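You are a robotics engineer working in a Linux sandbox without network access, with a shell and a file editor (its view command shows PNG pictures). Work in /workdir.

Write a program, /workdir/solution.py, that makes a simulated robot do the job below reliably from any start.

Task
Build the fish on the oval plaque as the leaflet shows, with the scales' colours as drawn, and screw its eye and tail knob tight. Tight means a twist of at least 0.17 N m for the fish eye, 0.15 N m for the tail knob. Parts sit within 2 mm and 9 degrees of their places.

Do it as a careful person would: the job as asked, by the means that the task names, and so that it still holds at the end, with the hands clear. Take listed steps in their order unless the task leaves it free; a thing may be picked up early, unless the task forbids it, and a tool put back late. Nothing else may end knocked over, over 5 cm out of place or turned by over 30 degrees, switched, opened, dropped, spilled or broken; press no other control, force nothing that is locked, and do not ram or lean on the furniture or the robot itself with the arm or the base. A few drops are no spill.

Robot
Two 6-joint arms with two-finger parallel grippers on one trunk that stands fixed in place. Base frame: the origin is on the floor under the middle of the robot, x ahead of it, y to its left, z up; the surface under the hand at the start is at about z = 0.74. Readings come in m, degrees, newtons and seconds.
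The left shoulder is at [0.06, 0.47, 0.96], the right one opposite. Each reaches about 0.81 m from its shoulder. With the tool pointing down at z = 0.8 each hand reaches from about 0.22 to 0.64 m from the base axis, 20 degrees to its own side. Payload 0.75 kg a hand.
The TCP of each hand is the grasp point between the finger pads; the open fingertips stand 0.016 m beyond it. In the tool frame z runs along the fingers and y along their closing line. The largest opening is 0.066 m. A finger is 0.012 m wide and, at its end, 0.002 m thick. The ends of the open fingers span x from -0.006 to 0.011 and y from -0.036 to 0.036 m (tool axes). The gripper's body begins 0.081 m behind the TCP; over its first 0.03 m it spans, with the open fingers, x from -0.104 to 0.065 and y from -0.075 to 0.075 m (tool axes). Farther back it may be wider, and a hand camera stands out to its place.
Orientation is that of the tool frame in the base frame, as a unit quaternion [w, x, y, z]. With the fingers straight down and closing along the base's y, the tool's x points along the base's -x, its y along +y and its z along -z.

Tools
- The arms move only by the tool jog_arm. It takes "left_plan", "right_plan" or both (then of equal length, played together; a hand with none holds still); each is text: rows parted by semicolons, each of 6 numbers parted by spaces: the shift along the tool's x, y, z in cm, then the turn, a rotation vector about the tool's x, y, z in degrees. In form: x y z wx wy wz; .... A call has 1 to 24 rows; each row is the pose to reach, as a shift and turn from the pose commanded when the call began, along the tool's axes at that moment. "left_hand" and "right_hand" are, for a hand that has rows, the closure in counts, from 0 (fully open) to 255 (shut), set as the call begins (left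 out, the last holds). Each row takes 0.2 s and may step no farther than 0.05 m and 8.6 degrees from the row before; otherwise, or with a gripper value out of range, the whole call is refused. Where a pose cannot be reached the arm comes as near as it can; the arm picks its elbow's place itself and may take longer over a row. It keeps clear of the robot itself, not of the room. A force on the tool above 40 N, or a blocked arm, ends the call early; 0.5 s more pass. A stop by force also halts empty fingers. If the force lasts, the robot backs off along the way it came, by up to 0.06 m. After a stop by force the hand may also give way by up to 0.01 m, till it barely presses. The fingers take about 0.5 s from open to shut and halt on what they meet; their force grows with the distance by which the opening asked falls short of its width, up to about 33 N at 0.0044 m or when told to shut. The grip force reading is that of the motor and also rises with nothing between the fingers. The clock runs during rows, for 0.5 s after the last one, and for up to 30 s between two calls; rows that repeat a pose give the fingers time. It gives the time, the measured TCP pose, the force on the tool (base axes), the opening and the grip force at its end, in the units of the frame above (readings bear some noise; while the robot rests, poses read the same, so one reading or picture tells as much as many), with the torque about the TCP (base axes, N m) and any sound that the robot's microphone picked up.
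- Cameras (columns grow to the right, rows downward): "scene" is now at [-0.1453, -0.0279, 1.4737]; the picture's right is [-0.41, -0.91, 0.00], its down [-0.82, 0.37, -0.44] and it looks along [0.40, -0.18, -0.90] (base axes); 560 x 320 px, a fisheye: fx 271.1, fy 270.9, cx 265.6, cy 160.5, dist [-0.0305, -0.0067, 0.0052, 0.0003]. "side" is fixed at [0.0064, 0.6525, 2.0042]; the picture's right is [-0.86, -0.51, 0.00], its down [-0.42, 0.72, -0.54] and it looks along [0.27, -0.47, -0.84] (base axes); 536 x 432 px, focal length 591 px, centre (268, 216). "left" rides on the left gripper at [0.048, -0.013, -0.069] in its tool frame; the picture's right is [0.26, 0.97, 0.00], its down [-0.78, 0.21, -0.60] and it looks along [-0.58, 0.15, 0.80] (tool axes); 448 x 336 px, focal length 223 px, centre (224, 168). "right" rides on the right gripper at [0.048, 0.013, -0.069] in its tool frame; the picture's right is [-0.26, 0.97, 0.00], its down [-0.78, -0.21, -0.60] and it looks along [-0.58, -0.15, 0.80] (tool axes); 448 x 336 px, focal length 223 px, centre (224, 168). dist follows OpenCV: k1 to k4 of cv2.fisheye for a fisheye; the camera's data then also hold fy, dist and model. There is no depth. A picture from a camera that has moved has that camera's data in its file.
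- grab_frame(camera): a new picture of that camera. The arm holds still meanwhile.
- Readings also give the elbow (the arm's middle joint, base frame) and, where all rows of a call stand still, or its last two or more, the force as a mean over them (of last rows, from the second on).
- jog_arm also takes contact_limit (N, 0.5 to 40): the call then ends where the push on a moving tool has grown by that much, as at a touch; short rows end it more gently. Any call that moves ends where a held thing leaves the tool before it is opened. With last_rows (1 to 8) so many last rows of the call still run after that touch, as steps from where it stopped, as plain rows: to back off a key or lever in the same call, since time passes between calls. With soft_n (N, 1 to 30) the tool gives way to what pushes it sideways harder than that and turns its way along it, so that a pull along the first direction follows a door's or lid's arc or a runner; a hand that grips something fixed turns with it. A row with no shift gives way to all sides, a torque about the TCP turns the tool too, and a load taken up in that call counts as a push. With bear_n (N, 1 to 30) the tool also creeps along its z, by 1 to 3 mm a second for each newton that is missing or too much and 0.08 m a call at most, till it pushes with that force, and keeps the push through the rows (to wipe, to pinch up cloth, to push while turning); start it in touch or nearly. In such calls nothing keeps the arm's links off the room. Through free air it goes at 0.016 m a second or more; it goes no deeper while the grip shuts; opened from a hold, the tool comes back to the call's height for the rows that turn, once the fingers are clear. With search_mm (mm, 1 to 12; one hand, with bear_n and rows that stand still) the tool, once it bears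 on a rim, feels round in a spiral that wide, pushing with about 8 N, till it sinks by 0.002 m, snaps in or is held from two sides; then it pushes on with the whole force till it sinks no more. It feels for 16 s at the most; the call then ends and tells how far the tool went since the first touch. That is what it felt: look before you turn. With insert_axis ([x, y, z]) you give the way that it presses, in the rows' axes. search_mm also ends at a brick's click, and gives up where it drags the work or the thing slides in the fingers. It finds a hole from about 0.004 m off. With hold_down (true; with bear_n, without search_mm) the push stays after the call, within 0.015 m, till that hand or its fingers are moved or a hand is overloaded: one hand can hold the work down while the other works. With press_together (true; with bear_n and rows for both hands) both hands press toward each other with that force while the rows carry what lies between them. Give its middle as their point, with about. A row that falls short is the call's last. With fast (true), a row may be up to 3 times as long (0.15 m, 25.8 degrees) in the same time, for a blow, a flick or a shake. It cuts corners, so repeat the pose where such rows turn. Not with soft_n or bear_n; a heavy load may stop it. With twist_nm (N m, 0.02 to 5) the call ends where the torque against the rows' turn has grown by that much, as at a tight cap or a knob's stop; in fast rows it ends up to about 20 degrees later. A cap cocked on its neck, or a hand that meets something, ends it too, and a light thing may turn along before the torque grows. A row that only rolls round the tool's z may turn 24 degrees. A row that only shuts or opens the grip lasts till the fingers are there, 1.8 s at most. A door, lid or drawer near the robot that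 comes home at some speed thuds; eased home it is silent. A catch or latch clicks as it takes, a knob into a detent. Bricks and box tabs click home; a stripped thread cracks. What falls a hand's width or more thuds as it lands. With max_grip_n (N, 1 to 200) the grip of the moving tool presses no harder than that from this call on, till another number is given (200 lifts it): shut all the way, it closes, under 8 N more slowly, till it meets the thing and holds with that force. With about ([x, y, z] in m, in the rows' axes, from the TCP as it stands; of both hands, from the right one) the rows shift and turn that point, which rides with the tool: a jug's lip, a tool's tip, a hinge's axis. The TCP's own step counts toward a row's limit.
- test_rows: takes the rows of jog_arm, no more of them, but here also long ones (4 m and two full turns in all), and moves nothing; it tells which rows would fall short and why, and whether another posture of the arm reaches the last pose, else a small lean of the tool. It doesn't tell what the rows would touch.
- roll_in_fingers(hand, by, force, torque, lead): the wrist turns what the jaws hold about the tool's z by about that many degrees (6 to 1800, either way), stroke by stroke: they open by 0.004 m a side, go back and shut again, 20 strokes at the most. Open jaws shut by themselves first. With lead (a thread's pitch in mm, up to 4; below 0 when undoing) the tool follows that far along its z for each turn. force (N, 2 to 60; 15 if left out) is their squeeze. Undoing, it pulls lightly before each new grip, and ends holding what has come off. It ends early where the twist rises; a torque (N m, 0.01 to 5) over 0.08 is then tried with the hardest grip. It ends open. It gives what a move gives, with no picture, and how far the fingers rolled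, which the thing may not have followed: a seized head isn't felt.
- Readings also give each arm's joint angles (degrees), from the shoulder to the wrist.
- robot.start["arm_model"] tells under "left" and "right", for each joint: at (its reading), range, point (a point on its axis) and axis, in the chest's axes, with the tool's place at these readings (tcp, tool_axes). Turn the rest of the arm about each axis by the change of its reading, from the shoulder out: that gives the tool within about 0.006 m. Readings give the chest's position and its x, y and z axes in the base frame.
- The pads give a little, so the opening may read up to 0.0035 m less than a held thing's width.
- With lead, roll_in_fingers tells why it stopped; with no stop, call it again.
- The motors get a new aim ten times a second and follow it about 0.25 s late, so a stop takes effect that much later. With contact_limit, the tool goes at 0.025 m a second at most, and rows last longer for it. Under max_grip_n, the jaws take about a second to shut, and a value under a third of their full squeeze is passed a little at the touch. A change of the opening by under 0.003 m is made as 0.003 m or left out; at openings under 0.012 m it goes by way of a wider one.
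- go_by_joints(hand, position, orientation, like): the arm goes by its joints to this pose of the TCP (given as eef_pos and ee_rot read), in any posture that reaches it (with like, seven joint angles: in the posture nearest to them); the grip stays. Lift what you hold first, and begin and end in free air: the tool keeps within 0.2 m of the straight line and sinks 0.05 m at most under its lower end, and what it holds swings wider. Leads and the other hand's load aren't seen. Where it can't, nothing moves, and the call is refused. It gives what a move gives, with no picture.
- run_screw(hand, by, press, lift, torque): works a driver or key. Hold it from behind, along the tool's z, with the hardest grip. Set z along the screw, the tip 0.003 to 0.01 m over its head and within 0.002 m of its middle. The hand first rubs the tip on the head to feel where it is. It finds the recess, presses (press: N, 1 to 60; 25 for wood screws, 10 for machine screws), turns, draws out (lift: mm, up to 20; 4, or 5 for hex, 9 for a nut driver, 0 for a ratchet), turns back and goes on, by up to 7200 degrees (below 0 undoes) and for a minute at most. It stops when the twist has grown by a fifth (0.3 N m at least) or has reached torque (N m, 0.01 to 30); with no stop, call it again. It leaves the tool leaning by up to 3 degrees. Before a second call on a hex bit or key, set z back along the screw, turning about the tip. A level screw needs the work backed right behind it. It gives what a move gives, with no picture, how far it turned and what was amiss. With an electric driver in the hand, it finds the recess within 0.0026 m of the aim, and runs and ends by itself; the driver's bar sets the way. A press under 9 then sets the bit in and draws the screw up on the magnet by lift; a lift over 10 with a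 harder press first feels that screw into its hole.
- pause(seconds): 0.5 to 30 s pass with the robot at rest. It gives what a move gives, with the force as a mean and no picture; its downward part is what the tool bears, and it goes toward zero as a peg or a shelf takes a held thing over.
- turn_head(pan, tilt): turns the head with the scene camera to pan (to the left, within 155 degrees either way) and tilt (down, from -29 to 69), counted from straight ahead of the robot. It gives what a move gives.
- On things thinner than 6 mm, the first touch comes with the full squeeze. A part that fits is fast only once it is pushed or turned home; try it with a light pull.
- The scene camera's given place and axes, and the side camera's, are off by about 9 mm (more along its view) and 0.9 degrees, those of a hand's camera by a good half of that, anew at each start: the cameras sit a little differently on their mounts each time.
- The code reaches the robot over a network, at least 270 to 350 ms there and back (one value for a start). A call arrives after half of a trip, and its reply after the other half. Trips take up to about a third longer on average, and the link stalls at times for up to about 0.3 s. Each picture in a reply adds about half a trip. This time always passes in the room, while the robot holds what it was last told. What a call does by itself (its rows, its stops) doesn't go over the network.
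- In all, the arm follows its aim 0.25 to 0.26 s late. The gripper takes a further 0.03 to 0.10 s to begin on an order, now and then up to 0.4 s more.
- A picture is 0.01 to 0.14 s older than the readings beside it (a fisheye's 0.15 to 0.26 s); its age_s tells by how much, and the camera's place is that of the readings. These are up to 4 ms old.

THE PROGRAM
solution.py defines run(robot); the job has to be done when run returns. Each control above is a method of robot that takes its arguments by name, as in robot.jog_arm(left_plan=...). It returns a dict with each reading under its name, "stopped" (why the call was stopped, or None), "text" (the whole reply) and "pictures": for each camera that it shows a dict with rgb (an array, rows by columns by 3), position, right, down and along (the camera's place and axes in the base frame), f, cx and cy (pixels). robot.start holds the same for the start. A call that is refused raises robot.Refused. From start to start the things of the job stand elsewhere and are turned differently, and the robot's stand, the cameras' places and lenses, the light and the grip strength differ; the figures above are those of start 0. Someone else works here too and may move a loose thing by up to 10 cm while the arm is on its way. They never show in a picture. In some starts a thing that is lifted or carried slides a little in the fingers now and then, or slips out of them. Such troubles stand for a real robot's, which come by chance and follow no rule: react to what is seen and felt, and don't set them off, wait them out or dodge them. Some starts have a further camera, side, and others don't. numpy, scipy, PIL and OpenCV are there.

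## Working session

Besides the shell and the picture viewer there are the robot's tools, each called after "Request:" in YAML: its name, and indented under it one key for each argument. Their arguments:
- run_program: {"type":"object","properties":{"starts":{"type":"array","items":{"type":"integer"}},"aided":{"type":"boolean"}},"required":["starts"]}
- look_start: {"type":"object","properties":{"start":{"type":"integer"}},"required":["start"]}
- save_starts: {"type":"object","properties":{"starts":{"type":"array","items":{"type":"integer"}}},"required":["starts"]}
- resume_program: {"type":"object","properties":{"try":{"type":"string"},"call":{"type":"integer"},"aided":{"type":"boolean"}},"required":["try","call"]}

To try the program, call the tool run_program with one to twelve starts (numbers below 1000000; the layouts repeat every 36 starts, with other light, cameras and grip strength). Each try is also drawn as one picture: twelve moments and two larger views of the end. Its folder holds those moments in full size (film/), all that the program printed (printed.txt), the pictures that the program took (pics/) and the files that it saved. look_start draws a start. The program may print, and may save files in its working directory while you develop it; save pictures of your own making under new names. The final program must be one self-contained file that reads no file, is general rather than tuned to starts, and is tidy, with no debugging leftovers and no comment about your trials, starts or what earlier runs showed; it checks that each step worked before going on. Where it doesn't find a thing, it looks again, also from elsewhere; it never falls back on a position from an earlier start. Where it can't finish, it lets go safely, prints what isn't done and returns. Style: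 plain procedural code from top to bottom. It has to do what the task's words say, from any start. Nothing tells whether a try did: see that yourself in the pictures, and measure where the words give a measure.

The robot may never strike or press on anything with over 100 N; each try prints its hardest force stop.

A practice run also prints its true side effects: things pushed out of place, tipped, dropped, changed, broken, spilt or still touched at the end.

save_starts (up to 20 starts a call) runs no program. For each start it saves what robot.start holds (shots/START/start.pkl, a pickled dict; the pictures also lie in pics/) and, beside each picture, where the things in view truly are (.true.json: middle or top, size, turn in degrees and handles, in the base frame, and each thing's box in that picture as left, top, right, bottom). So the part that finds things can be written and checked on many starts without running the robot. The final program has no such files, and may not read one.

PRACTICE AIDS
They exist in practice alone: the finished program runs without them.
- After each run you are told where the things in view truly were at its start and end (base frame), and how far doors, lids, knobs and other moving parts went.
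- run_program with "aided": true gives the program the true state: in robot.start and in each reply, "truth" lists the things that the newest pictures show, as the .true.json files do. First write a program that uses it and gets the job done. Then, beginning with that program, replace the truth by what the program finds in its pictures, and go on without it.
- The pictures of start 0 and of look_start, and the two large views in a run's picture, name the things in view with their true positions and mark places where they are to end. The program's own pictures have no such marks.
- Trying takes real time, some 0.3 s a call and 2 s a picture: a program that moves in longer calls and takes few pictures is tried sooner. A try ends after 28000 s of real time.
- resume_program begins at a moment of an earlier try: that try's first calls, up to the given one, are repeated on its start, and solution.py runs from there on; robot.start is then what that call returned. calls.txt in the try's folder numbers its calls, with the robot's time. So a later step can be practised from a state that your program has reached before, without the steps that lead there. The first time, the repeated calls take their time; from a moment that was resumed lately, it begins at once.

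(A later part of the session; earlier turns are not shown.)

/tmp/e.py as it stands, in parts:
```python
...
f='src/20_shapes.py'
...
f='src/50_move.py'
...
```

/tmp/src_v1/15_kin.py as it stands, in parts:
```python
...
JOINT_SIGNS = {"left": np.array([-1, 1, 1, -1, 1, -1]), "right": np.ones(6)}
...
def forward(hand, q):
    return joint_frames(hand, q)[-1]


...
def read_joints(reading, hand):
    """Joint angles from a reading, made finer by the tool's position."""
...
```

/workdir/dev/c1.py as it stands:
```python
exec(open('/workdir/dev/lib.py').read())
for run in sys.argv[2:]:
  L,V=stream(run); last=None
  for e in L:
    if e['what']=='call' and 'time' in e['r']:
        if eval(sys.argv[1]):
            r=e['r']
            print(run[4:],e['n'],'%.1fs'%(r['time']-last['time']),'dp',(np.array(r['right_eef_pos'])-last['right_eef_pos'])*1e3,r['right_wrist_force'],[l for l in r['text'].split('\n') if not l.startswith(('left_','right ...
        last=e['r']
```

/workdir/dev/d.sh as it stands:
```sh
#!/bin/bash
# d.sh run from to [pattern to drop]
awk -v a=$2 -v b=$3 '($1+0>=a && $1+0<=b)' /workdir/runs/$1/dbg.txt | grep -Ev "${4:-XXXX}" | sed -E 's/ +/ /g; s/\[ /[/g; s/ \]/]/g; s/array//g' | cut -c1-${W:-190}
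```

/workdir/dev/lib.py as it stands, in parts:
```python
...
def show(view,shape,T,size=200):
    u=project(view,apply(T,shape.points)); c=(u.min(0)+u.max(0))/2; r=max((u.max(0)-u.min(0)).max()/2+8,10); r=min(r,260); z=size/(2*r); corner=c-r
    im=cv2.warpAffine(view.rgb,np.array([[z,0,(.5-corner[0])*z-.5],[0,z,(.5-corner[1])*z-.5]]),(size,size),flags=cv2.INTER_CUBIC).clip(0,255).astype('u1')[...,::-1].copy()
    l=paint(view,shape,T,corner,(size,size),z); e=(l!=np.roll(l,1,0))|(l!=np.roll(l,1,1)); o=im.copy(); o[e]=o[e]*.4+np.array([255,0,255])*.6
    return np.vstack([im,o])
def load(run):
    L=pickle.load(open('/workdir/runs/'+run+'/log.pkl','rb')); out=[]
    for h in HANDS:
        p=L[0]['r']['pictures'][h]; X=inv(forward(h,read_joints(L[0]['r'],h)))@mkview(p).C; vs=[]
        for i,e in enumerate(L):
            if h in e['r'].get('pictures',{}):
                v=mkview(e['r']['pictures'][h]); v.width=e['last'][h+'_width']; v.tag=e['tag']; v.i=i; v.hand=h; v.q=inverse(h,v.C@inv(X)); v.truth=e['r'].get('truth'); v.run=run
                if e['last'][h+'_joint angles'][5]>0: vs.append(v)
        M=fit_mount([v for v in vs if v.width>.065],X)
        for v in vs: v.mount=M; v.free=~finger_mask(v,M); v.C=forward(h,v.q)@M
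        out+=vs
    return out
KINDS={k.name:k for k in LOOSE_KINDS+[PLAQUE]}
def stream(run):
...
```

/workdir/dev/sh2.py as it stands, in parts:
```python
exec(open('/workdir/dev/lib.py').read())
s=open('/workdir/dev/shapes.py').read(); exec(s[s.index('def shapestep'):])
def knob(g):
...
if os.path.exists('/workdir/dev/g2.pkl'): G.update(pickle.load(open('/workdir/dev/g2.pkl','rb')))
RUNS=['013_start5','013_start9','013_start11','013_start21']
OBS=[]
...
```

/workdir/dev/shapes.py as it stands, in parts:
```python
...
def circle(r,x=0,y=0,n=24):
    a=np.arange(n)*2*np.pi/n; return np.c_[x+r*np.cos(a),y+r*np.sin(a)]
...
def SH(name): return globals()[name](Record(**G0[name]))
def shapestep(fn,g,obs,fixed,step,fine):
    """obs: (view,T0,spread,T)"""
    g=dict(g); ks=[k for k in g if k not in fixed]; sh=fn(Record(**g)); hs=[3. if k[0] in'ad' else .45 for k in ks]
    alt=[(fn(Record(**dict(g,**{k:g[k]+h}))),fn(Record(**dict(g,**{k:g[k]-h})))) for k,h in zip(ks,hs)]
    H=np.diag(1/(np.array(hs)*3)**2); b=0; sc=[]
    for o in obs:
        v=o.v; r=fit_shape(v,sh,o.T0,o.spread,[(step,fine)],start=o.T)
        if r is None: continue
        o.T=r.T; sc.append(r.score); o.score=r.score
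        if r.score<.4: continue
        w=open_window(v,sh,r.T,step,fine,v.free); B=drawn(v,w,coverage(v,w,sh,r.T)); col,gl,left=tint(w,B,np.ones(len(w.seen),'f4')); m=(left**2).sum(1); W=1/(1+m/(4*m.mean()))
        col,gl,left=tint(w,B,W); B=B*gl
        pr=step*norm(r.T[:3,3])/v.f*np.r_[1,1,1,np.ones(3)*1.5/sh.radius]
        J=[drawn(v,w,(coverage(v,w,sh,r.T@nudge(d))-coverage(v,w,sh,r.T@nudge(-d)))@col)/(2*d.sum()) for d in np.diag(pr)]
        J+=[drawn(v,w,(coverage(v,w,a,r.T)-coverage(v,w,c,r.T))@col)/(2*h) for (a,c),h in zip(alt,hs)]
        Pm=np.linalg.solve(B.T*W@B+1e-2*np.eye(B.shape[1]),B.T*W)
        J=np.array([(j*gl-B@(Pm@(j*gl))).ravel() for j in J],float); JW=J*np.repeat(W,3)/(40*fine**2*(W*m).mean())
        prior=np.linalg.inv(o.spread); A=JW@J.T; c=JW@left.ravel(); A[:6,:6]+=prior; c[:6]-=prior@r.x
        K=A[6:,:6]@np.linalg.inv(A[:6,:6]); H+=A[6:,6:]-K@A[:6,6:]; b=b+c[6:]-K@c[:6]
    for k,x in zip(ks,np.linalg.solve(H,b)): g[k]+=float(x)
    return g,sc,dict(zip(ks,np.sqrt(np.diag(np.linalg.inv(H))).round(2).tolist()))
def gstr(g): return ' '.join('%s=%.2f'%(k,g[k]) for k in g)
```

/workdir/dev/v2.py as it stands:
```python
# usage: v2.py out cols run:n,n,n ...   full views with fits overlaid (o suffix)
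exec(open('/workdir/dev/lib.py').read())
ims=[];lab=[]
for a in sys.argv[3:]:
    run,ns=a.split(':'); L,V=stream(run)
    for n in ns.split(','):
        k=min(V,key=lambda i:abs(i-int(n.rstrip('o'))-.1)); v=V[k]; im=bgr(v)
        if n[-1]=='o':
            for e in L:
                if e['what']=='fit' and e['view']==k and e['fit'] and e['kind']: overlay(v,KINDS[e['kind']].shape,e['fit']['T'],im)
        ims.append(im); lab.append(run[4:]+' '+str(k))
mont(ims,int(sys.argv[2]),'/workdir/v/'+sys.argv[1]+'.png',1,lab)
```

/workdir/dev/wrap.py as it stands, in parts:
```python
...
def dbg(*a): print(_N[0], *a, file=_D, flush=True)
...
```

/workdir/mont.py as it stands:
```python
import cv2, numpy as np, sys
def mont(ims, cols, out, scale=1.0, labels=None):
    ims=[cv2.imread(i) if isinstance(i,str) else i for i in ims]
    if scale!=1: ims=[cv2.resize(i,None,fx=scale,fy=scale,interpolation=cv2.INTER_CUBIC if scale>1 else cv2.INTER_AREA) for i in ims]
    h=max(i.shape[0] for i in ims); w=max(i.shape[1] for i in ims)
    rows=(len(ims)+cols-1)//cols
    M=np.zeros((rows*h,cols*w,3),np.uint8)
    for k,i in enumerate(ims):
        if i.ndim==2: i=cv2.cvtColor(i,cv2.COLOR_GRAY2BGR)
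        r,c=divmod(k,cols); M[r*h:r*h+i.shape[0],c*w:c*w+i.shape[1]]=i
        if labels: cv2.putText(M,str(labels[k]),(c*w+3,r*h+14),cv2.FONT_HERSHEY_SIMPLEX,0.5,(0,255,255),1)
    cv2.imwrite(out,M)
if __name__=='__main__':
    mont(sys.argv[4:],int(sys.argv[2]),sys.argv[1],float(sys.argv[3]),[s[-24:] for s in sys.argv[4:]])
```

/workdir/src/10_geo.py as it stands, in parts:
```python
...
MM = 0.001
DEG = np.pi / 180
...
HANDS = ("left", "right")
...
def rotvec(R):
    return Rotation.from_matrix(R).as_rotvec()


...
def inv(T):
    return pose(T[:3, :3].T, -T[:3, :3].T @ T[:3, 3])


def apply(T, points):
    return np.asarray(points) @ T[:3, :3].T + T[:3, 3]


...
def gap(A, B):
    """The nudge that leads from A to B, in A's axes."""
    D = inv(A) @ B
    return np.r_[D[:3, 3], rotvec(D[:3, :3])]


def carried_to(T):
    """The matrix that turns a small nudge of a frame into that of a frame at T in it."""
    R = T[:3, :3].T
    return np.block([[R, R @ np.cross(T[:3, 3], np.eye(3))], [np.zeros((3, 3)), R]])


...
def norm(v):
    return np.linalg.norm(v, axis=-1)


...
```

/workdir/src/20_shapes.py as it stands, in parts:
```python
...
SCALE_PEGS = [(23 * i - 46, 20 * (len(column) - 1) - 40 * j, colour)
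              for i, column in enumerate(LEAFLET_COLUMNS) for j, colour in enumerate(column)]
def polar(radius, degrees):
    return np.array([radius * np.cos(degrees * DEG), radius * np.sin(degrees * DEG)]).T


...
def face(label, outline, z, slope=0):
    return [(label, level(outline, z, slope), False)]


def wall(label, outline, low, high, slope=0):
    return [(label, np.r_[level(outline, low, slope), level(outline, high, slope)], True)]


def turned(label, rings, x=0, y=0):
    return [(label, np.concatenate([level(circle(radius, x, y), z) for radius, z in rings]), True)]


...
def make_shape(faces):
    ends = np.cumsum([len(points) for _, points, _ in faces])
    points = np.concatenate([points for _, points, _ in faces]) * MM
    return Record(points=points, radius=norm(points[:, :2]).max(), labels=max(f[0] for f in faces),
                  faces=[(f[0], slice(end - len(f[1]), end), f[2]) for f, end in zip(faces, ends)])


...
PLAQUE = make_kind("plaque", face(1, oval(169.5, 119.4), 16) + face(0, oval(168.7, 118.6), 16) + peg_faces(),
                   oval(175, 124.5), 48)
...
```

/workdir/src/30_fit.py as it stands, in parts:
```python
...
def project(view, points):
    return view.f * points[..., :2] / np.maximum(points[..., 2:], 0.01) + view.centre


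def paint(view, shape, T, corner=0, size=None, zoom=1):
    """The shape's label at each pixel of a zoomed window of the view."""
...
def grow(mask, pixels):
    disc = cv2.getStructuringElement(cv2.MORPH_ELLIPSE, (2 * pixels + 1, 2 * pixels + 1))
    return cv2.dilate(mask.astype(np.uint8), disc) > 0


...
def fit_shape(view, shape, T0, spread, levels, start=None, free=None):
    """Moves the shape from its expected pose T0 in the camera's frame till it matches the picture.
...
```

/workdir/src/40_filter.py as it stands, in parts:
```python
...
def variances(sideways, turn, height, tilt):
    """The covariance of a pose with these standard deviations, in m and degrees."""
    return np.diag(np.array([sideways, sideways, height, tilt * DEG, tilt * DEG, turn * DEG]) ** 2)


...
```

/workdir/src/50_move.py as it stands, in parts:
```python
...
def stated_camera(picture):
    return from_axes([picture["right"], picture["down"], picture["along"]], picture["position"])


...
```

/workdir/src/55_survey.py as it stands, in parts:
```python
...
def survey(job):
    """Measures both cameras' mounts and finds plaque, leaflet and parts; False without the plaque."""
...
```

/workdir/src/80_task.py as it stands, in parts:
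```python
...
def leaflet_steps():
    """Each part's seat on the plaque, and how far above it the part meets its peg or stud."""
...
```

View /workdir/v/a.png

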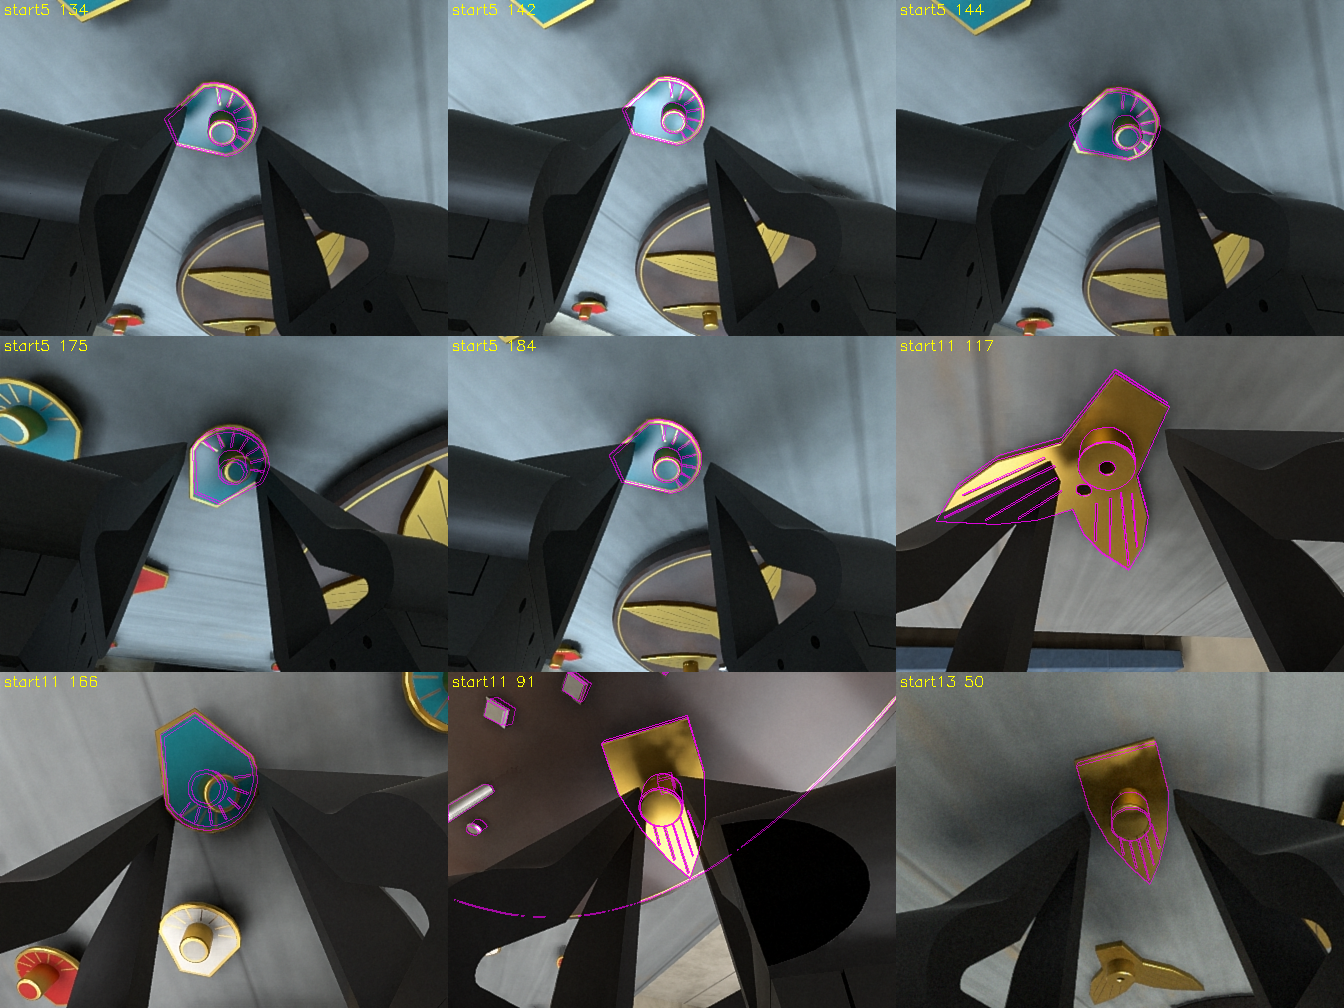

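```bash
cd /workdir && W=150 dev/d.sh 014_start11 76 93; cat > dev/tr.py <<'E'
# tr.py run name a b : truth changes
exec(open('/workdir/dev/lib.py').read())
L,V=stream(sys.argv[1]); last={}
for e in L:
    if e['what']=='call' and e['r'].get('truth'):
        for t in e['r']['truth']:
            if sys.argv[2] in t['name']:
                s=(tuple(t['centre']),t['yaw'],t['tilt'])
                if s not in last and int(sys.argv[3])<=e['n']<=int(sys.argv[4]): print(e['n'],t['name'],*s)
                last[s]=1
E
python3 dev/tr.py 014_start13 tail 0 112; python3 dev/c1.py "104<=e['n']<=110" 014_start13; python3 dev/v2.py a 2 014_start11:77o,81o,81,91
```

```text
77 fit measure_load 77 fin 0.80 strain 2.2 x [1.16 0.06 0.82 0.49 -0.34 0.42]
77 fit measure_load 77 fin 0.80 strain 0.8 x [1.18 0.14 1.08 1.58 -0.97 0.64]
77 fit track_plaque 77 plaque 0.79 strain 9.0 x [-1.24 -0.28 -0.52 -0.58 0.05 -0.28]
77 aim True [2.21 2.3 28.12 0.39 -0.06 1.12] held [2.6 -0.04 23.47]
79 fit measure_load 79 fin 0.81 strain 3.2 x [1.07 0.07 0.8 1.07 0.18 0.31]
79 fit measure_load 79 fin 0.81 strain 0.8 x [1.14 0.12 0.98 1.49 -0.56 0.49]
79 fit track_plaque 79 plaque 0.79 strain 1.8 x [-0.11 -0.02 -0.04 -0.19 -0.04 0.07]
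79 aim True [1.04 0.92 16.13 0.65 0.64 0.19] held [2.69 -0.03 23.49]
81 fit measure_load 81 fin 0.83 strain 6.2 x [1.14 0.19 1.2 1.81 -0.64 0.47]
81 fit measure_load 81 fin 0.83 strain 0.6 x [1.21 0.12 0.92 1.25 -0.54 0.41]
81 fit track_plaque 81 plaque 0.77 strain 1.8 x [0.22 0.09 0.19 -0.15 -0.03 0.02]
81 aim True [0.84 1.13 9.38 0.92 -0.54 0.43] held [2.62 0.1 23.09]
82 dab [0. 0.] 0 [-0.1 1.39 5.17 0.22 0.1 -0.11] [-4.2, -5.9, 20.8]
83 fit measure_load 83 fin 0.82 strain 5.9 x [1.11 0.41 1.04 1.89 0.03 0.46]
83 fit measure_load 83 fin 0.82 strain 1.2 x [1.11 0.44 1.12 2.08 0.04 0.45]
83 fit track_plaque 83 plaque 0.74 strain 0.7 x [-0.13 0.03 0.01 -0.07 -0.03 0.08]
83 stuck at [-0.11 1.67 5. 0.29 0.77 -0.2]
84 dab [0. 0.] 0 [0.42 -2.95 6.35 -0.72 -0.26 0.08] [-4.6, -4.3, 20.3]
85 fit measure_load 85 fin 0.83 strain 7.1 x [1.12 0.41 1.19 2.12 -0.43 0.54]
85 fit measure_load 85 fin 0.83 strain 1.1 x [1.11 0.39 1.08 1.98 -0.13 0.43]
85 fit track_plaque 85 plaque 0.70 strain 1.7 x [-0.17 -0.04 -0.28 -0.14 -0.02 -0.01]
85 stuck at [0.37 -2.83 6.62 -0.52 -0.68 0.17]
86 dab [0. 0.] 0 [-0.19 -1.73 6.88 -0.66 0.05 -0.21] [-3.5, -4.3, 22.5]
87 fit measure_load 87 fin 0.83 strain 8.0 x [1.09 0.45 1.22 2.31 -0.22 0.52]
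87 fit measure_load 87 fin 0.83 strain 2.6 x [1.05 0.54 1.55 3.05 -0.3 0.64]
87 fit track_plaque 87 plaque 0.73 strain 0.7 x [0.15 -0.2 0.06 -0.11 -0.03 -0.03]
87 stuck at [-0.23 -1.82 6.84 -0.51 0.27 -0.21]
88 dab [0. 0.] 0 [0.64 -1.87 6.62 -0.53 -0.04 0.09] [-3.9, -4.8, 19.9]
89 fit measure_load 89 fin 0.83 strain 4.8 x [1.19 0.31 0.86 1.63 -0.19 0.51]
89 fit measure_load 89 fin 0.83 strain 1.5 x [1.13 0.41 1.16 2.31 -0.26 0.52]
89 fit track_plaque 89 plaque 0.71 strain 0.7 x [-0.13 -0.33 -0.15 -0.07 -0.02 -0.01]
89 stuck at [0.54 -2.05 6.34 -1.22 0.02 0.08]
90 dab [0. 0.] 0 [0.26 0.18 5.68 -0.07 -0.21 0.21] [-5.4, -5.7, 21.3]
91 fit measure_load 91 fin 0.81 strain 6.8 x [1.08 0.46 1.14 2.07 0.02 0.44]
91 fit measure_load 91 fin 0.81 strain 1.5 x [1.07 0.46 1.18 2.31 -0.04 0.43]
91 fit track_plaque 91 plaque 0.74 strain 0.9 x [-0.09 0.25 -0.07 -0.06 0.02 0.02]
91 stuck at [0.32 0.55 5.97 0.4 -0. 0.1]
92 dab [-0.25 -0.25] 0 [0.25 1.7 4.9 -0.08 0.16 0.13] [-4.2, -5.3, 22.5]
93 fit measure_load 93 fin 0.83 strain 5.5 x [1.04 0.39 1.19 1.67 0.24 0.39]
93 fit measure_load 93 fin 0.83 strain 0.9 x [1.06 0.35 1.12 1.71 0.19 0.4]
93 fit track_plaque 93 plaque 0.74 strain 0.7 x [-0.07 0.03 0.02 -0.05 -0.07 0.02]
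93 stuck at [0.26 1.7 4.94 -0.49 0.35 0.05]
1 fish tail (0.465, -0.525, 0.748) -90.0 0
108 fish tail (0.457, -0.487, 0.748) -75.0 0
start13 104 2.4s dp [  5.4   1.3 -22.9] [-5.8, 0.5, 4.2] ["right joints allow a turn about the tool's z of: [270.0, -70.0]"]
start13 106 2.4s dp [ -1.6  -0.4 -16.4] [2.1, 0.2, 2.9] ["right joints allow a turn about the tool's z of: [270.0, -70.0]"]
start13 108 2.7s dp [-1.8 -2.2 -2.1] [-1.2, 0.3, 0.6] ["right joints allow a turn about the tool's z of: [270.0, -70.0]"]
start13 109 3.0s dp [ -0.3  -1.5 177.7] [1.5, -0.2, -4.9] ["right joints allow a turn about the tool's z of: [270.0, -70.0]"]
start13 110 1.7s dp [-0.1 -0.8  1.6] [5.3, -1.6, -2.5] ["right joints allow a turn about the tool's z of: [270.0, -70.0]"]
```

View /workdir/v/a.png

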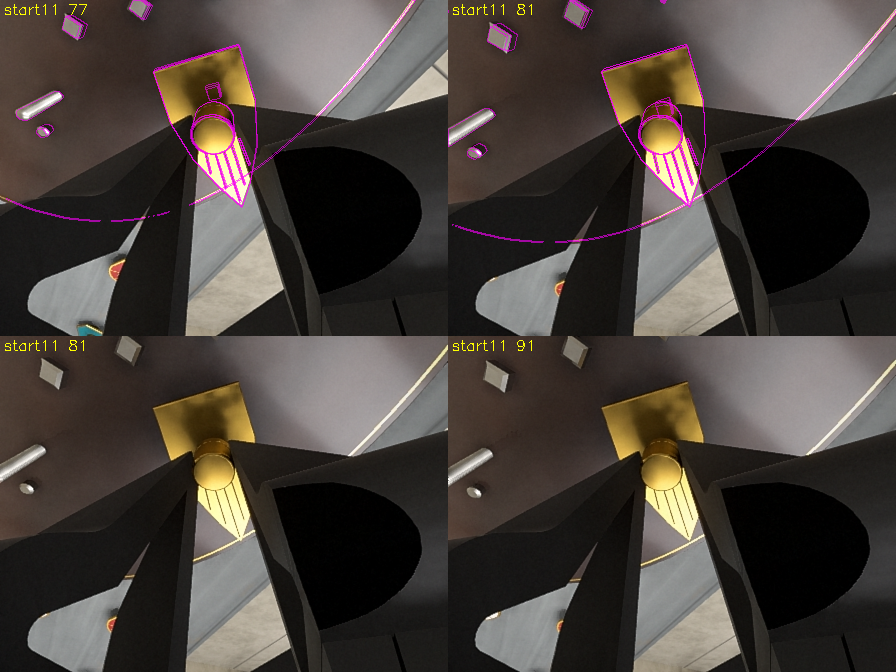

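```bash
cd /workdir && cat > /tmp/a.py <<'E'
exec(open('/workdir/dev/lib.py').read())
ims=[];lab=[]
for run,ns in (('014_start11',(77,81,225)),('014_start13',(149,171)),('014_start2',(112,133))):
    L,V=stream(run)
    for e in L:
        if e['what']=='fit' and e['kind']=='plaque' and e['view'] in ns:
            v=V[e['view']]; T=e['fit']['T']; c=[]
            for x,y,_ in SCALE_PEGS:
                p=apply(T,np.array([x,y,18])*MM); u=project(v,p)
                if 15<u[0]<433 and 15<u[1]<200 and v.free[int(u[1]),int(u[0])] and norm(u-[225,120])>70: c.append((norm(p),x,y))
            for d,x,y in sorted(c)[:3]:
                unit=polar(1.414,np.array([45,135,225,315])); sh=make_shape(wall(2,unit*2.9+[x,y],15.4,19.4)+face(3,unit*2.9+[x,y],19.4)+face(4,unit*2.68+[x,y],21.3))
                ims.append(show(v,sh,T,160)); lab.append(str(e['view']))
mont(ims[:16],8,'/workdir/v/a.png',1,lab[:16])
E
python3 /tmp/a.py
```

```text
(no output)
```

View /workdir/v/a.png

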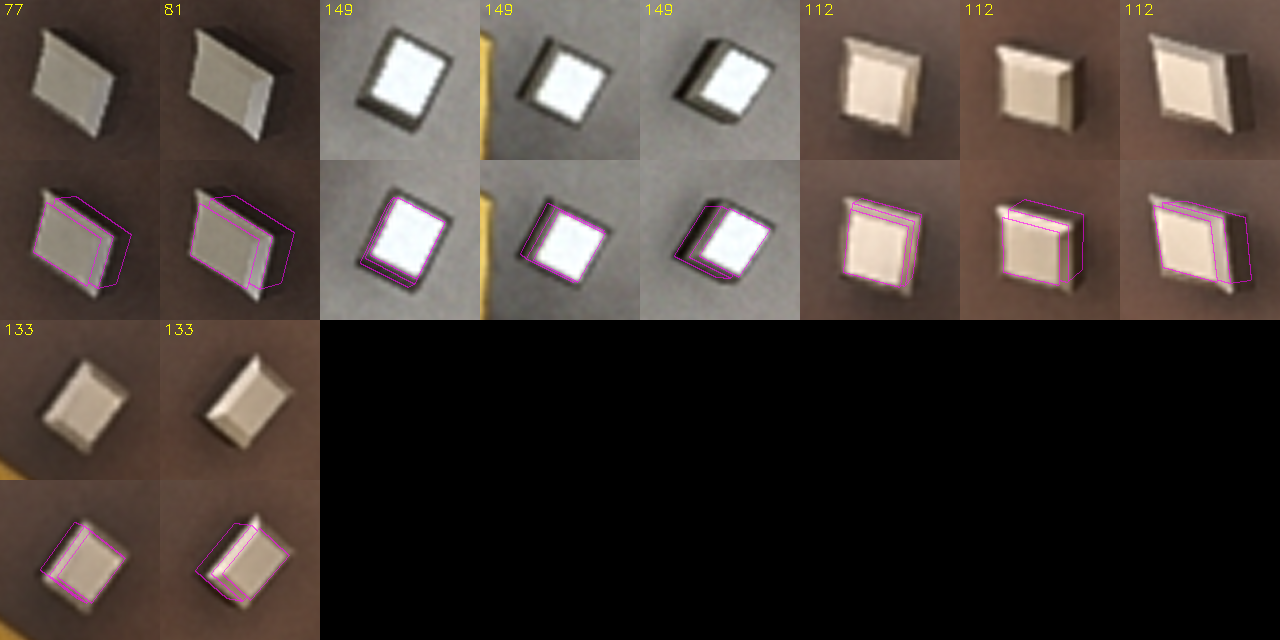

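```bash
cd /workdir && cat > dev/b1.py <<'E'
exec(open('/workdir/dev/lib.py').read())
import re
for run in sys.argv[1:]:
    L,V=stream(run); D=open('/workdir/runs/%s/dbg.txt'%run).read()
    for n,tag in re.findall(r'^(\d+) (ON|stuck|aim)',D,re.M):
        n=int(n); F=[e for e in L if e['what']=='fit' and e['view']==n]; v=V[n]
        a=[e for e in F if e['who']=='measure_load'][0]; p=[e for e in F if e['kind']=='plaque'][0]; k=KINDS[a['kind']]
        if tag=='aim' and not re.search(r'^%d dab'%(n+1),D,re.M): continue
        free=v.free&~grow(paint(v,k.shape,a['fit']['T']),6)
        steps=leaflet_steps(); i=min(range(len(steps)),key=lambda i:norm(gap(p['T0']@steps[i].seat,a['fit']['T'])[:2])+(steps[i].kind is not k))
        for s in steps[:min(i,4)]: free&=~grow(paint(v,s.kind.shape,p['T0']@s.seat),5)
        C=carried_to(inv(steps[i].seat)); f=fit_shape(v,PLAQUE.shape,p['T0'],C@variances(.003,.5,.0015,.5)@C.T,[(2,1.2),(1,1)],None,free)
        cov=np.linalg.inv(f.information+np.linalg.inv(C@variances(.003,.5,.0015,.5)@C.T)); Ci=carried_to(steps[i].seat)
        print(run[9:],n,tag,k.name,'filt',(gap(p['fit']['T']@steps[i].seat,a['fit']['T'])*U)[:3],'direct',(gap(f.T@steps[i].seat,a['fit']['T'])*U),'%.2f'%f.score,'sd',np.sqrt(np.diag(Ci@cov@Ci.T))[:3]*1e3)
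E
python3 dev/b1.py 014_start11 014_start13 014_start2 014_start5 | sed -E 's/ +/ /g; s/\[ /[/g; s/ \]/]/g'
```

```text
11 58 aim fin filt [-1.3 1.01 7.64] direct [-1.39 1.12 7.71 0.25 0.45 0.64] 0.63 sd [0.08 0.18 0.26]
11 60 ON fin filt [-0.1 0.38 0.88] direct [-0.11 0.7 1.33 0.28 0.89 -0.04] 0.68 sd [0.08 0.15 0.18]
11 81 aim fin filt [1.12 -0.91 8.7] direct [1.17 -0.86 8.69 1.01 -0.3 0.46] 0.76 sd [0.13 0.13 0.1]
11 83 stuck fin filt [0.2 -0.52 4.13] direct [0.23 -0.47 4.13 0.41 0.95 -0.2] 0.74 sd [0.11 0.12 0.09]
11 85 stuck fin filt [0.83 -5.27 6.11] direct [0.95 -5.15 6.04 -0.6 -0.25 0.14] 0.71 sd [0.14 0.15 0.11]
11 87 stuck fin filt [-0.05 -3.78 6.08] direct [-0.03 -3.62 6.09 -0.34 0.62 -0.16] 0.73 sd [0.13 0.14 0.1]
11 89 stuck fin filt [0.86 -4.15 5.8] direct [0.88 -4.08 5.78 -1.09 0.16 0.02] 0.71 sd [0.14 0.15 0.1]
11 91 stuck fin filt [0.82 -1.48 5.08] direct [0.86 -1.36 5.08 0.51 0.38 -0.08] 0.74 sd [0.13 0.14 0.1]
11 93 stuck fin filt [0.43 -0.65 4.34] direct [0.49 -0.56 4.32 -0.46 0.66 0.02] 0.73 sd [0.11 0.12 0.09]
11 95 stuck fin filt [0.84 -4.87 6.1] direct [0.88 -4.81 6.08 0.05 -0.09 -0.01] 0.72 sd [0.14 0.15 0.1]
11 97 stuck fin filt [-0.75 -1.2 4.4] direct [-0.69 -1.19 4.36 -1.38 0.73 -0.46] 0.72 sd [0.1 0.12 0.09]
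11 99 stuck fin filt [1.54 -5.79 5.82] direct [1.54 -5.69 5.85 -0.23 -0.18 0.4] 0.73 sd [0.15 0.15 0.11]
11 101 stuck fin filt [0.68 -1.12 4.9] direct [0.72 -1.09 4.88 0.68 0.01 -0.06] 0.75 sd [0.12 0.13 0.09]
11 103 stuck fin filt [0.19 -1.75 5.36] direct [0.2 -1.77 5.3 0.18 0.82 -0.13] 0.73 sd [0.12 0.13 0.09]
11 105 stuck fin filt [1.65 -5.21 5.79] direct [1.58 -5.07 5.85 -0.63 -0.67 0.51] 0.74 sd [0.15 0.14 0.11]
11 147 aim tail filt [0.12 -0.96 25.94] direct [0.15 -0.53 26.54 -0.11 -1.86 -0.04] 0.89 sd [0.08 0.12 0.25]
11 149 stuck tail filt [-2.69 -0.68 25.09] direct [-2.67 -0.63 24.53 4.03 -2.75 -4.19] 0.89 sd [0.09 0.15 0.34]
11 152 ON tail filt [0.17 0.02 6.93] direct [0.19 0.14 7.04 -3.9 0.53 2.87] 0.73 sd [0.1 0.23 0.24]
11 154 ON tail filt [0.44 1.14 1.03] direct [0.42 1.12 1.16 -0.51 -0.08 0.99] 0.66 sd [0.09 0.19 0.2]
11 228 aim scale filt [0.35 0.3 9.11] direct [0.31 0.24 8.95 -0.45 -1.53 0.08] 0.74 sd [0.09 0.08 0.3]
11 230 ON scale filt [-1.1 -0.07 0.77] direct [-0.98 -0.05 1.05 -1.11 1.96 0.24] 0.71 sd [0.11 0.1 0.39]
11 252 aim head filt [-1.67 -1.26 35.37] direct [-1.63 -1.47 35.26 0.18 -0.44 0.18] 0.90 sd [0.1 0.15 0.15]
11 255 ON head filt [-0.8 -1.32 8.2] direct [-0.8 -1.46 8.24 0.18 -0.27 0.06] 0.87 sd [0.15 0.15 0.08]
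11 257 ON head filt [-1.27 -0.75 -0.13] direct [-1.19 -0.85 -0.14 0.25 0.22 0.23] 0.86 sd [0.06 0.1 0.05]
13 70 aim fin filt [0.06 0.2 9.12] direct [0.11 0.29 9.2 0.09 0.67 0.61] 0.73 sd [0.06 0.07 0.15]
13 72 ON fin filt [0.66 0.03 0.29] direct [0.67 0.16 0.3 0.25 0. 0.27] 0.77 sd [0.05 0.07 0.14]
13 92 aim fin filt [0.68 -3.73 10.91] direct [0.67 -3.73 10.85 1.31 0.45 0.05] 0.79 sd [0.05 0.06 0.08]
13 94 stuck fin filt [0.64 -2.67 5.31] direct [0.66 -2.62 5.28 0.24 -0.48 0.36] 0.76 sd [0.05 0.06 0.08]
13 96 ON fin filt [0.83 0.13 0.62] direct [0.81 0.14 0.65 -1.06 0.99 -0.36] 0.74 sd [0.05 0.06 0.09]
13 126 aim tail filt [-0.4 1.2 27.89] direct [-0.41 1.17 27.87 -0.8 0.06 0.12] 0.79 sd [0.1 0.11 0.08]
13 129 ON tail filt [0.07 -0.06 8.43] direct [0.02 -0.27 8.31 -0.81 -0.95 0.41] 0.78 sd [0.07 0.1 0.1]
13 131 ON tail filt [-0.85 0.62 1.77] direct [-0.86 0.66 1.83 0.05 2.57 0.52] 0.59 sd [0.11 0.16 0.2]
13 151 aim scale filt [-2.12 -0.86 10.04] direct [-2.12 -0.85 10.12 0.24 0.17 0.08] 0.82 sd [0.05 0.06 0.1]
13 153 ON scale filt [-3.26 -0.96 2.24] direct [-3.26 -0.98 2.34 -0.91 -0.81 0.05] 0.83 sd [0.04 0.06 0.09]
13 173 aim head filt [-1.58 -1.77 35.35] direct [-1.5 -1.84 35.25 -0.65 0.56 -0.38] 0.82 sd [0.09 0.09 0.12]
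13 176 ON head filt [-1.17 -1.24 8.85] direct [-1.14 -1.29 8.8 -0.11 -0.59 -0.09] 0.83 sd [0.06 0.08 0.06]
13 178 ON head filt [-1.14 -0.49 0.36] direct [-1.14 -0.5 0.38 0.69 0.16 0.24] 0.76 sd [0.07 0.08 0.07]
2 61 aim fin filt [-0.16 -0.69 7.5] direct [-0.14 -0.74 7.55 0.11 -0.05 0.16] 0.68 sd [0.07 0.12 0.21]
2 63 stuck fin filt [0.3 -0.33 6.04] direct [0.29 -0.3 5.99 -1.64 4.27 0.07] 0.69 sd [0.07 0.11 0.18]
2 65 ON fin filt [0.52 0.28 0.96] direct [0.53 0.33 0.95 0.9 -1.18 0.5] 0.65 sd [0.08 0.12 0.2]
2 87 aim tail filt [1.7 -1.17 25.37] direct [1.78 -1.13 25.38 -0.53 -1.08 -0.17] 0.74 sd [0.13 0.16 0.08]
2 90 ON tail filt [1.73 -0.04 6.31] direct [1.72 -0.13 6.28 -1.73 -2.79 0.09] 0.78 sd [0.11 0.15 0.09]
2 92 ON tail filt [1.29 0.19 1.24] direct [1.56 0.45 1.41 -0.09 0.07 -0.52] 0.52 sd [0.17 0.19 0.24]
2 114 aim scale filt [1.24 0.39 7.92] direct [1.24 0.4 7.99 0.37 0.01 -0.53] 0.77 sd [0.11 0.13 0.27]
2 116 ON scale filt [-1.07 0.42 1.18] direct [-1.13 0.37 1.24 -2.1 -1.56 0.16] 0.75 sd [0.11 0.13 0.25]
2 135 aim head filt [0.89 -1.6 33.9] direct [1.16 -1.45 33.74 0.45 -0.02 0.29] 0.89 sd [0.07 0.1 0.08]
2 138 ON head filt [-0.75 -1. 8.11] direct [-0.68 -1.06 8.13 0.31 -0.13 0.1] 0.84 sd [0.06 0.09 0.06]
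2 140 ON head filt [-0.62 0.04 0.17] direct [-0.57 0.05 0.2 0.29 1.04 0.35] 0.83 sd [0.05 0.08 0.05]
5 60 aim fin filt [-2.73 -1.94 7.07] direct [-2.74 -2. 7.08 -0.03 1.86 -0.08] 0.89 sd [0.04 0.06 0.07]
5 62 ON fin filt [-0.44 -0.33 1.12] direct [-0.4 -0.35 1.19 0.47 -1.51 0.04] 0.86 sd [0.05 0.07 0.07]
5 96 aim fin filt [-0.57 0.43 9.19] direct [-0.64 0.54 8.83 -0.57 0.1 0.06] 0.71 sd [0.09 0.07 0.21]
5 98 ON fin filt [-0.07 0.4 0.73] direct [-0.05 0.34 0.77 0.31 -0.35 0.08] 0.67 sd [0.09 0.08 0.24]
5 117 aim tail filt [3.21 -1.91 26.93] direct [3.2 -1.97 26.92 0.05 -0.69 0.04] 0.89 sd [0.07 0.1 0.07]
5 120 ON tail filt [1.56 -0.43 7.98] direct [1.55 -0.53 7.94 -2.72 1.23 0.27] 0.89 sd [0.06 0.08 0.08]
5 122 ON tail filt [1.26 -0.22 1.2] direct [1.2 -0.39 0.8 0.91 1.08 0.13] 0.78 sd [0.09 0.27 0.47]
5 203 aim head filt [0.98 -0.19 32.43] direct [1.22 -0.07 32.43 -0.56 -0.05 -0.07] 0.86 sd [0.2 0.28 0.17]
5 205 stuck head filt [-1.07 1.43 30.81] direct [-1.24 1.42 30.94 0.16 -1.47 -0.2] 0.90 sd [0.1 0.11 0.12]
5 208 ON head filt [0.11 -0.2 6.67] direct [0.08 -0.23 6.71 -0.06 -0.22 0.22] 0.87 sd [0.07 0.12 0.05]
5 210 ON head filt [-0.06 0.01 1.49] direct [-0.15 0.1 1.54 0.13 -3.76 -0.36] 0.82 sd [0.08 0.12 0.06]
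```

```bash
cd /workdir && cat > /tmp/a.py <<'E'
exec(open('/workdir/dev/lib.py').read())
L,V=stream('014_start11'); last=None
for e in L:
    if e['what']=='call':
        if e['n'] in (58,60,77,81,83,147,228,252,257):
            v=V[e['n']]; q=read_joints(last,'right'); print(e['n'],list(e['r'])[:6],v.q-q,gap(forward('right',q),forward('right',v.q))*U,(forward('right',q)[:3,3]-last['right_eef_pos'])*1e3)
            F=[f for f in L if f['what']=='fit' and f['view']==e['n'] and f['kind']=='plaque'][0]; print('   plaque prior',(v.C@F['T0'])[:3,3]*1e3,'fit',(v.C@F['fit']['T'])[:3,3]*1e3)
        if 'time' in e['r']: last=e['r']
E
python3 /tmp/a.py
```

```text
58 ['stopped', 'text', 'taken', 'truth'] [-0.05  0.16 -0.21  0.06  0.04 -0.06] [-0.76 -0.22  0.42 -0.05 -0.01  0.03] [-0. -0.  0.]
   plaque prior [ 381.34 -221.86  740.  ] fit [ 381.57 -221.52  739.88]
60 ['stopped', 'text', 'taken', 'truth'] [-0.03  0.15 -0.23 -0.03  0.13 -0.09] [-0.62 -0.26  0.27  0.02  0.05 -0.08] [-0. -0.  0.]
   plaque prior [ 381.32 -221.88  739.99] fit [ 381.35 -221.98  739.8 ]
77 ['stopped', 'text', 'taken', 'truth'] [ 0.09  0.56 -0.8  -0.05  0.47  0.13] [-0.74 -2.41  0.78 -0.24  0.05  0.  ] [-0. -0.  0.]
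   plaque prior [ 380.33 -222.72  740.02] fit [ 380.19 -221.45  739.5 ]
81 ['stopped', 'text', 'taken', 'truth'] [ 0.04  0.46 -0.72 -0.09  0.49  0.03] [-0.29 -2.13  0.5  -0.22  0.07 -0.08] [-0. -0.  0.]
   plaque prior [ 381.43 -221.21  740.  ] fit [ 381.5  -221.44  740.19]
83 ['stopped', 'text', 'taken', 'truth'] [ 0.05  0.52 -0.75 -0.08  0.46  0.03] [-0.43 -2.25  0.84 -0.22  0.08 -0.08] [-0. -0. -0.]
   plaque prior [ 381.65 -221.11  740.01] fit [ 381.7  -220.99  740.02]
147 ['stopped', 'text', 'taken', 'truth'] [ 0.06  0.57 -0.9  -0.15  0.53  0.31] [-0.25 -2.3   0.76 -0.22  0.09  0.12] [-0. -0. -0.]
   plaque prior [ 381.95 -221.31  740.03] fit [ 381.83 -221.32  740.23]
228 ['stopped', 'text', 'taken', 'truth'] [-0.06  0.34 -0.54  0.03  0.33 -0.08] [-0.78 -1.39  0.45 -0.11  0.07  0.  ] [-0. -0.  0.]
   plaque prior [ 380.82 -221.15  740.06] fit [ 381.07 -221.07  739.92]
252 ['stopped', 'text', 'taken', 'truth'] [ 0.43  0.05  0.04 -0.37 -0.14  0.61] [ 1.49 -0.86  0.47 -0.2  -0.2  -0.07] [-0. -0. -0.]
   plaque prior [ 381.02 -221.87  740.16] fit [ 381.08 -221.85  740.2 ]
257 ['stopped', 'text', 'taken', 'truth'] [ 0.43  0.02  0.03 -0.33 -0.13  0.65] [ 1.65 -0.94  0.23 -0.18 -0.14 -0.04] [-0. -0.  0.]
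   plaque prior [ 381.22 -221.68  740.16] fit [ 381.3  -221.71  740.3 ]
```

```bash
cd /workdir && ls runs/014_start11/pics | wc -l; grep -c grab runs/014_start11/calls.txt; cat > /tmp/a.py <<'E'
exec(open('/workdir/dev/lib.py').read())
for run in ('014_start11','014_start13','014_start2','014_start5','013_start21'):
  L,V=stream(run); last=None; D=[]
  job=pickle.load(open('/workdir/runs/%s/survey.pkl'%run,'rb')); X=job['arms']['right'].stated_mount; M=job['arms']['right'].mount
  for e in L:
    if e['what']=='call':
        if e['n'] in V and V[e['n']].hand=='right':
            D.append((forward('right',read_joints(last,'right')),forward('right',V[e['n']].q)@X))
        if 'time' in e['r']: last=e['r']
  A=np.concatenate([np.c_[T[:3,:3],np.eye(3)] for T,C in D]); b=np.concatenate([C[:3,3]-T[:3,3] for T,C in D]); s=np.linalg.lstsq(A,b,rcond=None)[0]
  print(run,'m',s[:3]*1e3,'b',s[3:]*1e3,'res',(A@s-b).reshape(-1,3).std(0)*1e3,'| X',X[:3,3]*1e3,'M',M[:3,3]*1e3)
  b=np.concatenate([rotvec(C[:3,:3]@(T@X)[:3,:3].T) for T,C in D]); s=np.linalg.lstsq(A,b,rcond=None)[0]
  print('      rot tool',s[:3]/DEG,'base',s[3:]/DEG,'res',(A@s-b).reshape(-1,3).std(0)/DEG,'M vs X',rotvec(M[:3,:3]@X[:3,:3].T)/DEG)
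E
python3 /tmp/a.py
```

```text
228
110
014_start11 m [ 47.77  12.72 -69.37] b [ 0.34  1.42 -0.7 ] res [0.26 0.2  0.28] | X [ 47.47  14.05 -69.16] M [ 39.07  13.24 -66.32]
      rot tool [-0.15 -0.04 -0.06] base [-0.13 -0.03 -0.02] res [0.04 0.07 0.05] M vs X [-0.77  0.03  0.2 ]
014_start13 m [ 47.82  12.73 -69.36] b [-0.02  1.16 -0.62] res [0.22 0.16 0.29] | X [ 47.74  13.98 -68.67] M [ 51.13   8.93 -69.69]
      rot tool [-0.11 -0.05 -0.05] base [-0.01  0.05 -0.02] res [0.07 0.09 0.06] M vs X [ 0.3  -0.04 -0.06]
014_start2 m [ 47.81  12.7  -69.36] b [ 0.23  1.12 -0.5 ] res [0.22 0.17 0.27] | X [ 47.75  13.75 -68.96] M [ 46.58  11.74 -69.67]
      rot tool [-0.06  0.01  0.03] base [-0.01 -0.02  0.04] res [0.04 0.06 0.05] M vs X [-0.51  0.13 -0.01]
014_start5 m [ 47.79  12.67 -69.29] b [ 0.73 -1.1  -0.61] res [0.26 0.18 0.4 ] | X [ 47.1   11.75 -68.72] M [ 40.99  16.36 -66.98]
      rot tool [-0.02  0.07  0.07] base [ 0.   -0.02  0.04] res [0.05 0.07 0.06] M vs X [ 0.25  0.18 -0.43]
013_start21 m [ 47.78  12.69 -69.45] b [ 1.11  0.84 -0.69] res [0.25 0.15 0.26] | X [ 46.67  13.47 -68.66] M [ 46.92  14.97 -74.78]
      rot tool [-0.   -0.07  0.08] base [-0.02  0.04  0.05] res [0.05 0.08 0.06] M vs X [-0.02  0.19  0.28]
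```

```bash
cd /workdir && python3 - <<'E'
import pickle,glob,numpy as np
print({tuple(pickle.load(open(f,'rb'))['chest position']) for f in glob.glob('/workdir/shots/*/start.pkl')})
E
cat > /tmp/a.py <<'E'
exec(open('/workdir/dev/lib.py').read())
s=open('/workdir/dev/shapes.py').read(); exec(s[s.index('def shapestep'):])
for f in sorted(glob.glob('/workdir/shots/*/start.pkl'))[:5]:
    r=pickle.load(open(f,'rb'))
    print([((inv(forward(h,np.delete(r[h+'_joint angles'],2)*JOINT_SIGNS[h]))@stated_camera(r['pictures'][h]))[:3,3]*1e3) for h in HANDS])
def plaque(g):
    f=face(1,circle(np.array([g.ra+g.rw,g.rb+g.rw]),g.cx,0,96),g.rz)+face(0,circle(np.array([g.ra-g.rw,g.rb-g.rw]),g.cx,0,96),g.rz); c=np.array([45,135,225,315])
    for u,x,y in [(polar(1.414,c),x,y) for x,y,_ in SCALE_PEGS]+[(polar(1.414,c+130*s),g.fx,g.fy*s) for s in(1,-1)]:
        f+=wall(2,u*g.s+[x,y],g.z0,g.z1)+face(3,u*g.s+[x,y],g.z1)+face(4,u*g.s2+[x,y],g.z2)
    for x,y in((g.tpx,0),(g.hpx,g.hpy)):
        u=circle(1,corners=12); f+=wall(2,u*g.pr+[x,y],g.z0,g.pz-g.pc)+face(3,u*g.pr+[x,y],g.pz-g.pc)+face(4,u*g.pr2+[x,y],g.pz)
    for x,y,z in((g.tx,0,g.tz),(g.hx,g.hy,g.hz)): f+=turned(5,[(g.sr,g.z0),(g.sr,z-1),(g.sr-1,z)],x,y)
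    return make_shape(f)
g=dict(ra=169.1,rb=119,rw=.4,cx=-12,rz=16,fx=-34,fy=64,s=3.1,z0=15.6,z1=20.3,s2=2.5,z2=21.3,tpx=-106.4,hpx=114.2,hpy=-8,pr=2.6,pr2=2.1,pc=1,pz=21.3,tx=-83.3,tz=42,hx=92.8,hy=8.5,hz=48,sr=2.7)
OBS=[]
for run in ['014_start11','014_start13','014_start2','014_start5','013_start9','013_start21']:
    L,V=stream(run); n=0
    for e in L:
        if e['what']=='fit' and e['kind']=='plaque' and e['fit'] and e['fit']['score']>.6 and e['view']>34:
            v=V[e['view']]; T=e['fit']['T']
            if v.n>44:
                n+=1
                if n%3: continue
                for a in L:
                    if a['what']=='fit' and a['view']==v.n and a['kind']!='plaque' and a['fit']: v.free&=~grow(paint(v,KINDS[a['kind']].shape,a['fit']['T']),6)
                for s in leaflet_steps()[:4 if v.n>130 else 2]: v.free&=~grow(paint(v,s.kind.shape,T@s.seat),5)
            OBS.append(Record(v=v,T0=T,T=T,spread=variances(.002,.5,.002,.5)))
print(len(OBS))
for i in range(4):
    g,sc,sd=shapestep(plaque,g,OBS,['rz','rw'],1,1); print('%.3f'%np.mean(sc),gstr(g),flush=True)
print(sd)
E
time python3 /tmp/a.py
```

```text
{(-0.0001, 0.0002, 0.9601), (-0.0001, 0.0, 0.9599), (0.0001, 0.0001, 0.96), (0.0002, -0.0001, 0.9601), (-0.0, -0.0001, 0.96), (-0.0001, 0.0001, 0.9598), (0.0001, -0.0001, 0.9598), (0.0001, 0.0, 0.9601), (0.0, -0.0, 0.9599), (-0.0002, 0.0, 0.9598), (-0.0, -0.0001, 0.9599), (-0.0001, -0.0001, 0.9599), (0.0001, 0.0, 0.96), (-0.0001, -0.0002, 0.96), (0.0, -0.0002, 0.96), (0.0, -0.0001, 0.9598), (-0.0001, 0.0, 0.9601), (-0.0001, 0.0001, 0.96), (-0.0, 0.0001, 0.9599), (0.0, -0.0, 0.9601), (0.0001, -0.0001, 0.9599), (0.0, -0.0001, 0.9601), (-0.0001, 0.0001, 0.9599), (-0.0001, -0.0001, 0.9601), (0.0, -0.0, 0.96)}
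[array([ 47.69, -12.  , -69.65]), array([ 46.61,  12.36, -68.68])]
[array([ 47.47, -13.04, -69.33]), array([ 48.6 ,  11.73, -68.69])]
[array([ 47.7 , -12.42, -69.21]), array([ 46.06,  12.01, -69.15])]
[array([ 47.89, -12.79, -69.13]), array([ 47.29,  14.09, -69.11])]
[array([ 47.92, -12.64, -69.18]), array([ 47.13,  14.02, -68.76])]
64
0.784 ra=169.13 rb=119.07 rw=0.40 cx=-11.99 rz=16.00 fx=-33.98 fy=63.93 s=3.29 z0=15.73 z1=19.77 s2=2.70 z2=21.50 tpx=-106.20 hpx=114.11 hpy=-8.08 pr=2.83 pr2=2.28 pc=1.70 pz=20.72 tx=-83.12 tz=42.11 hx=93.11 hy=8.59 hz=49.07 sr=2.26
0.808 ra=169.16 rb=119.10 rw=0.40 cx=-11.99 rz=16.00 fx=-34.00 fy=63.94 s=3.35 z0=15.87 z1=19.91 s2=2.60 z2=21.50 tpx=-106.22 hpx=114.24 hpy=-8.10 pr=2.92 pr2=2.26 pc=1.37 pz=20.45 tx=-83.05 tz=42.11 hx=93.10 hy=8.52 hz=49.58 sr=2.20
0.818 ra=169.21 rb=119.14 rw=0.40 cx=-12.00 rz=16.00 fx=-33.99 fy=63.91 s=3.36 z0=15.97 z1=19.97 s2=2.61 z2=21.56 tpx=-106.10 hpx=114.22 hpy=-8.08 pr=2.92 pr2=2.32 pc=1.21 pz=20.43 tx=-82.97 tz=42.23 hx=93.03 hy=8.47 hz=49.93 sr=2.15
0.816 ra=169.23 rb=119.18 rw=0.40 cx=-12.01 rz=16.00 fx=-33.99 fy=63.89 s=3.36 z0=16.00 z1=20.04 s2=2.61 z2=21.62 tpx=-106.12 hpx=114.27 hpy=-8.08 pr=2.92 pr2=2.37 pc=1.12 pz=20.34 tx=-82.98 tz=42.26 hx=93.00 hy=8.44 hz=50.14 sr=2.12
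{'ra': 0.03, 'rb': 0.03, 'cx': 0.03, 'fx': 0.05, 'fy': 0.05, 's': 0.01, 'z0': 0.07, 'z1': 0.05, 's2': 0.01, 'z2': 0.04, 'tpx': 0.1, 'hpx': 0.12, 'hpy': 0.1, 'pr': 0.06, 'pr2': 0.05, 'pc': 0.12, 'pz': 0.13, 'tx': 0.06, 'tz': 0.12, 'hx': 0.18, 'hy': 0.09, 'hz': 0.39, 'sr': 0.02}
real	3m24.796s
user	3m24.441s
sys	0m0.316s
```

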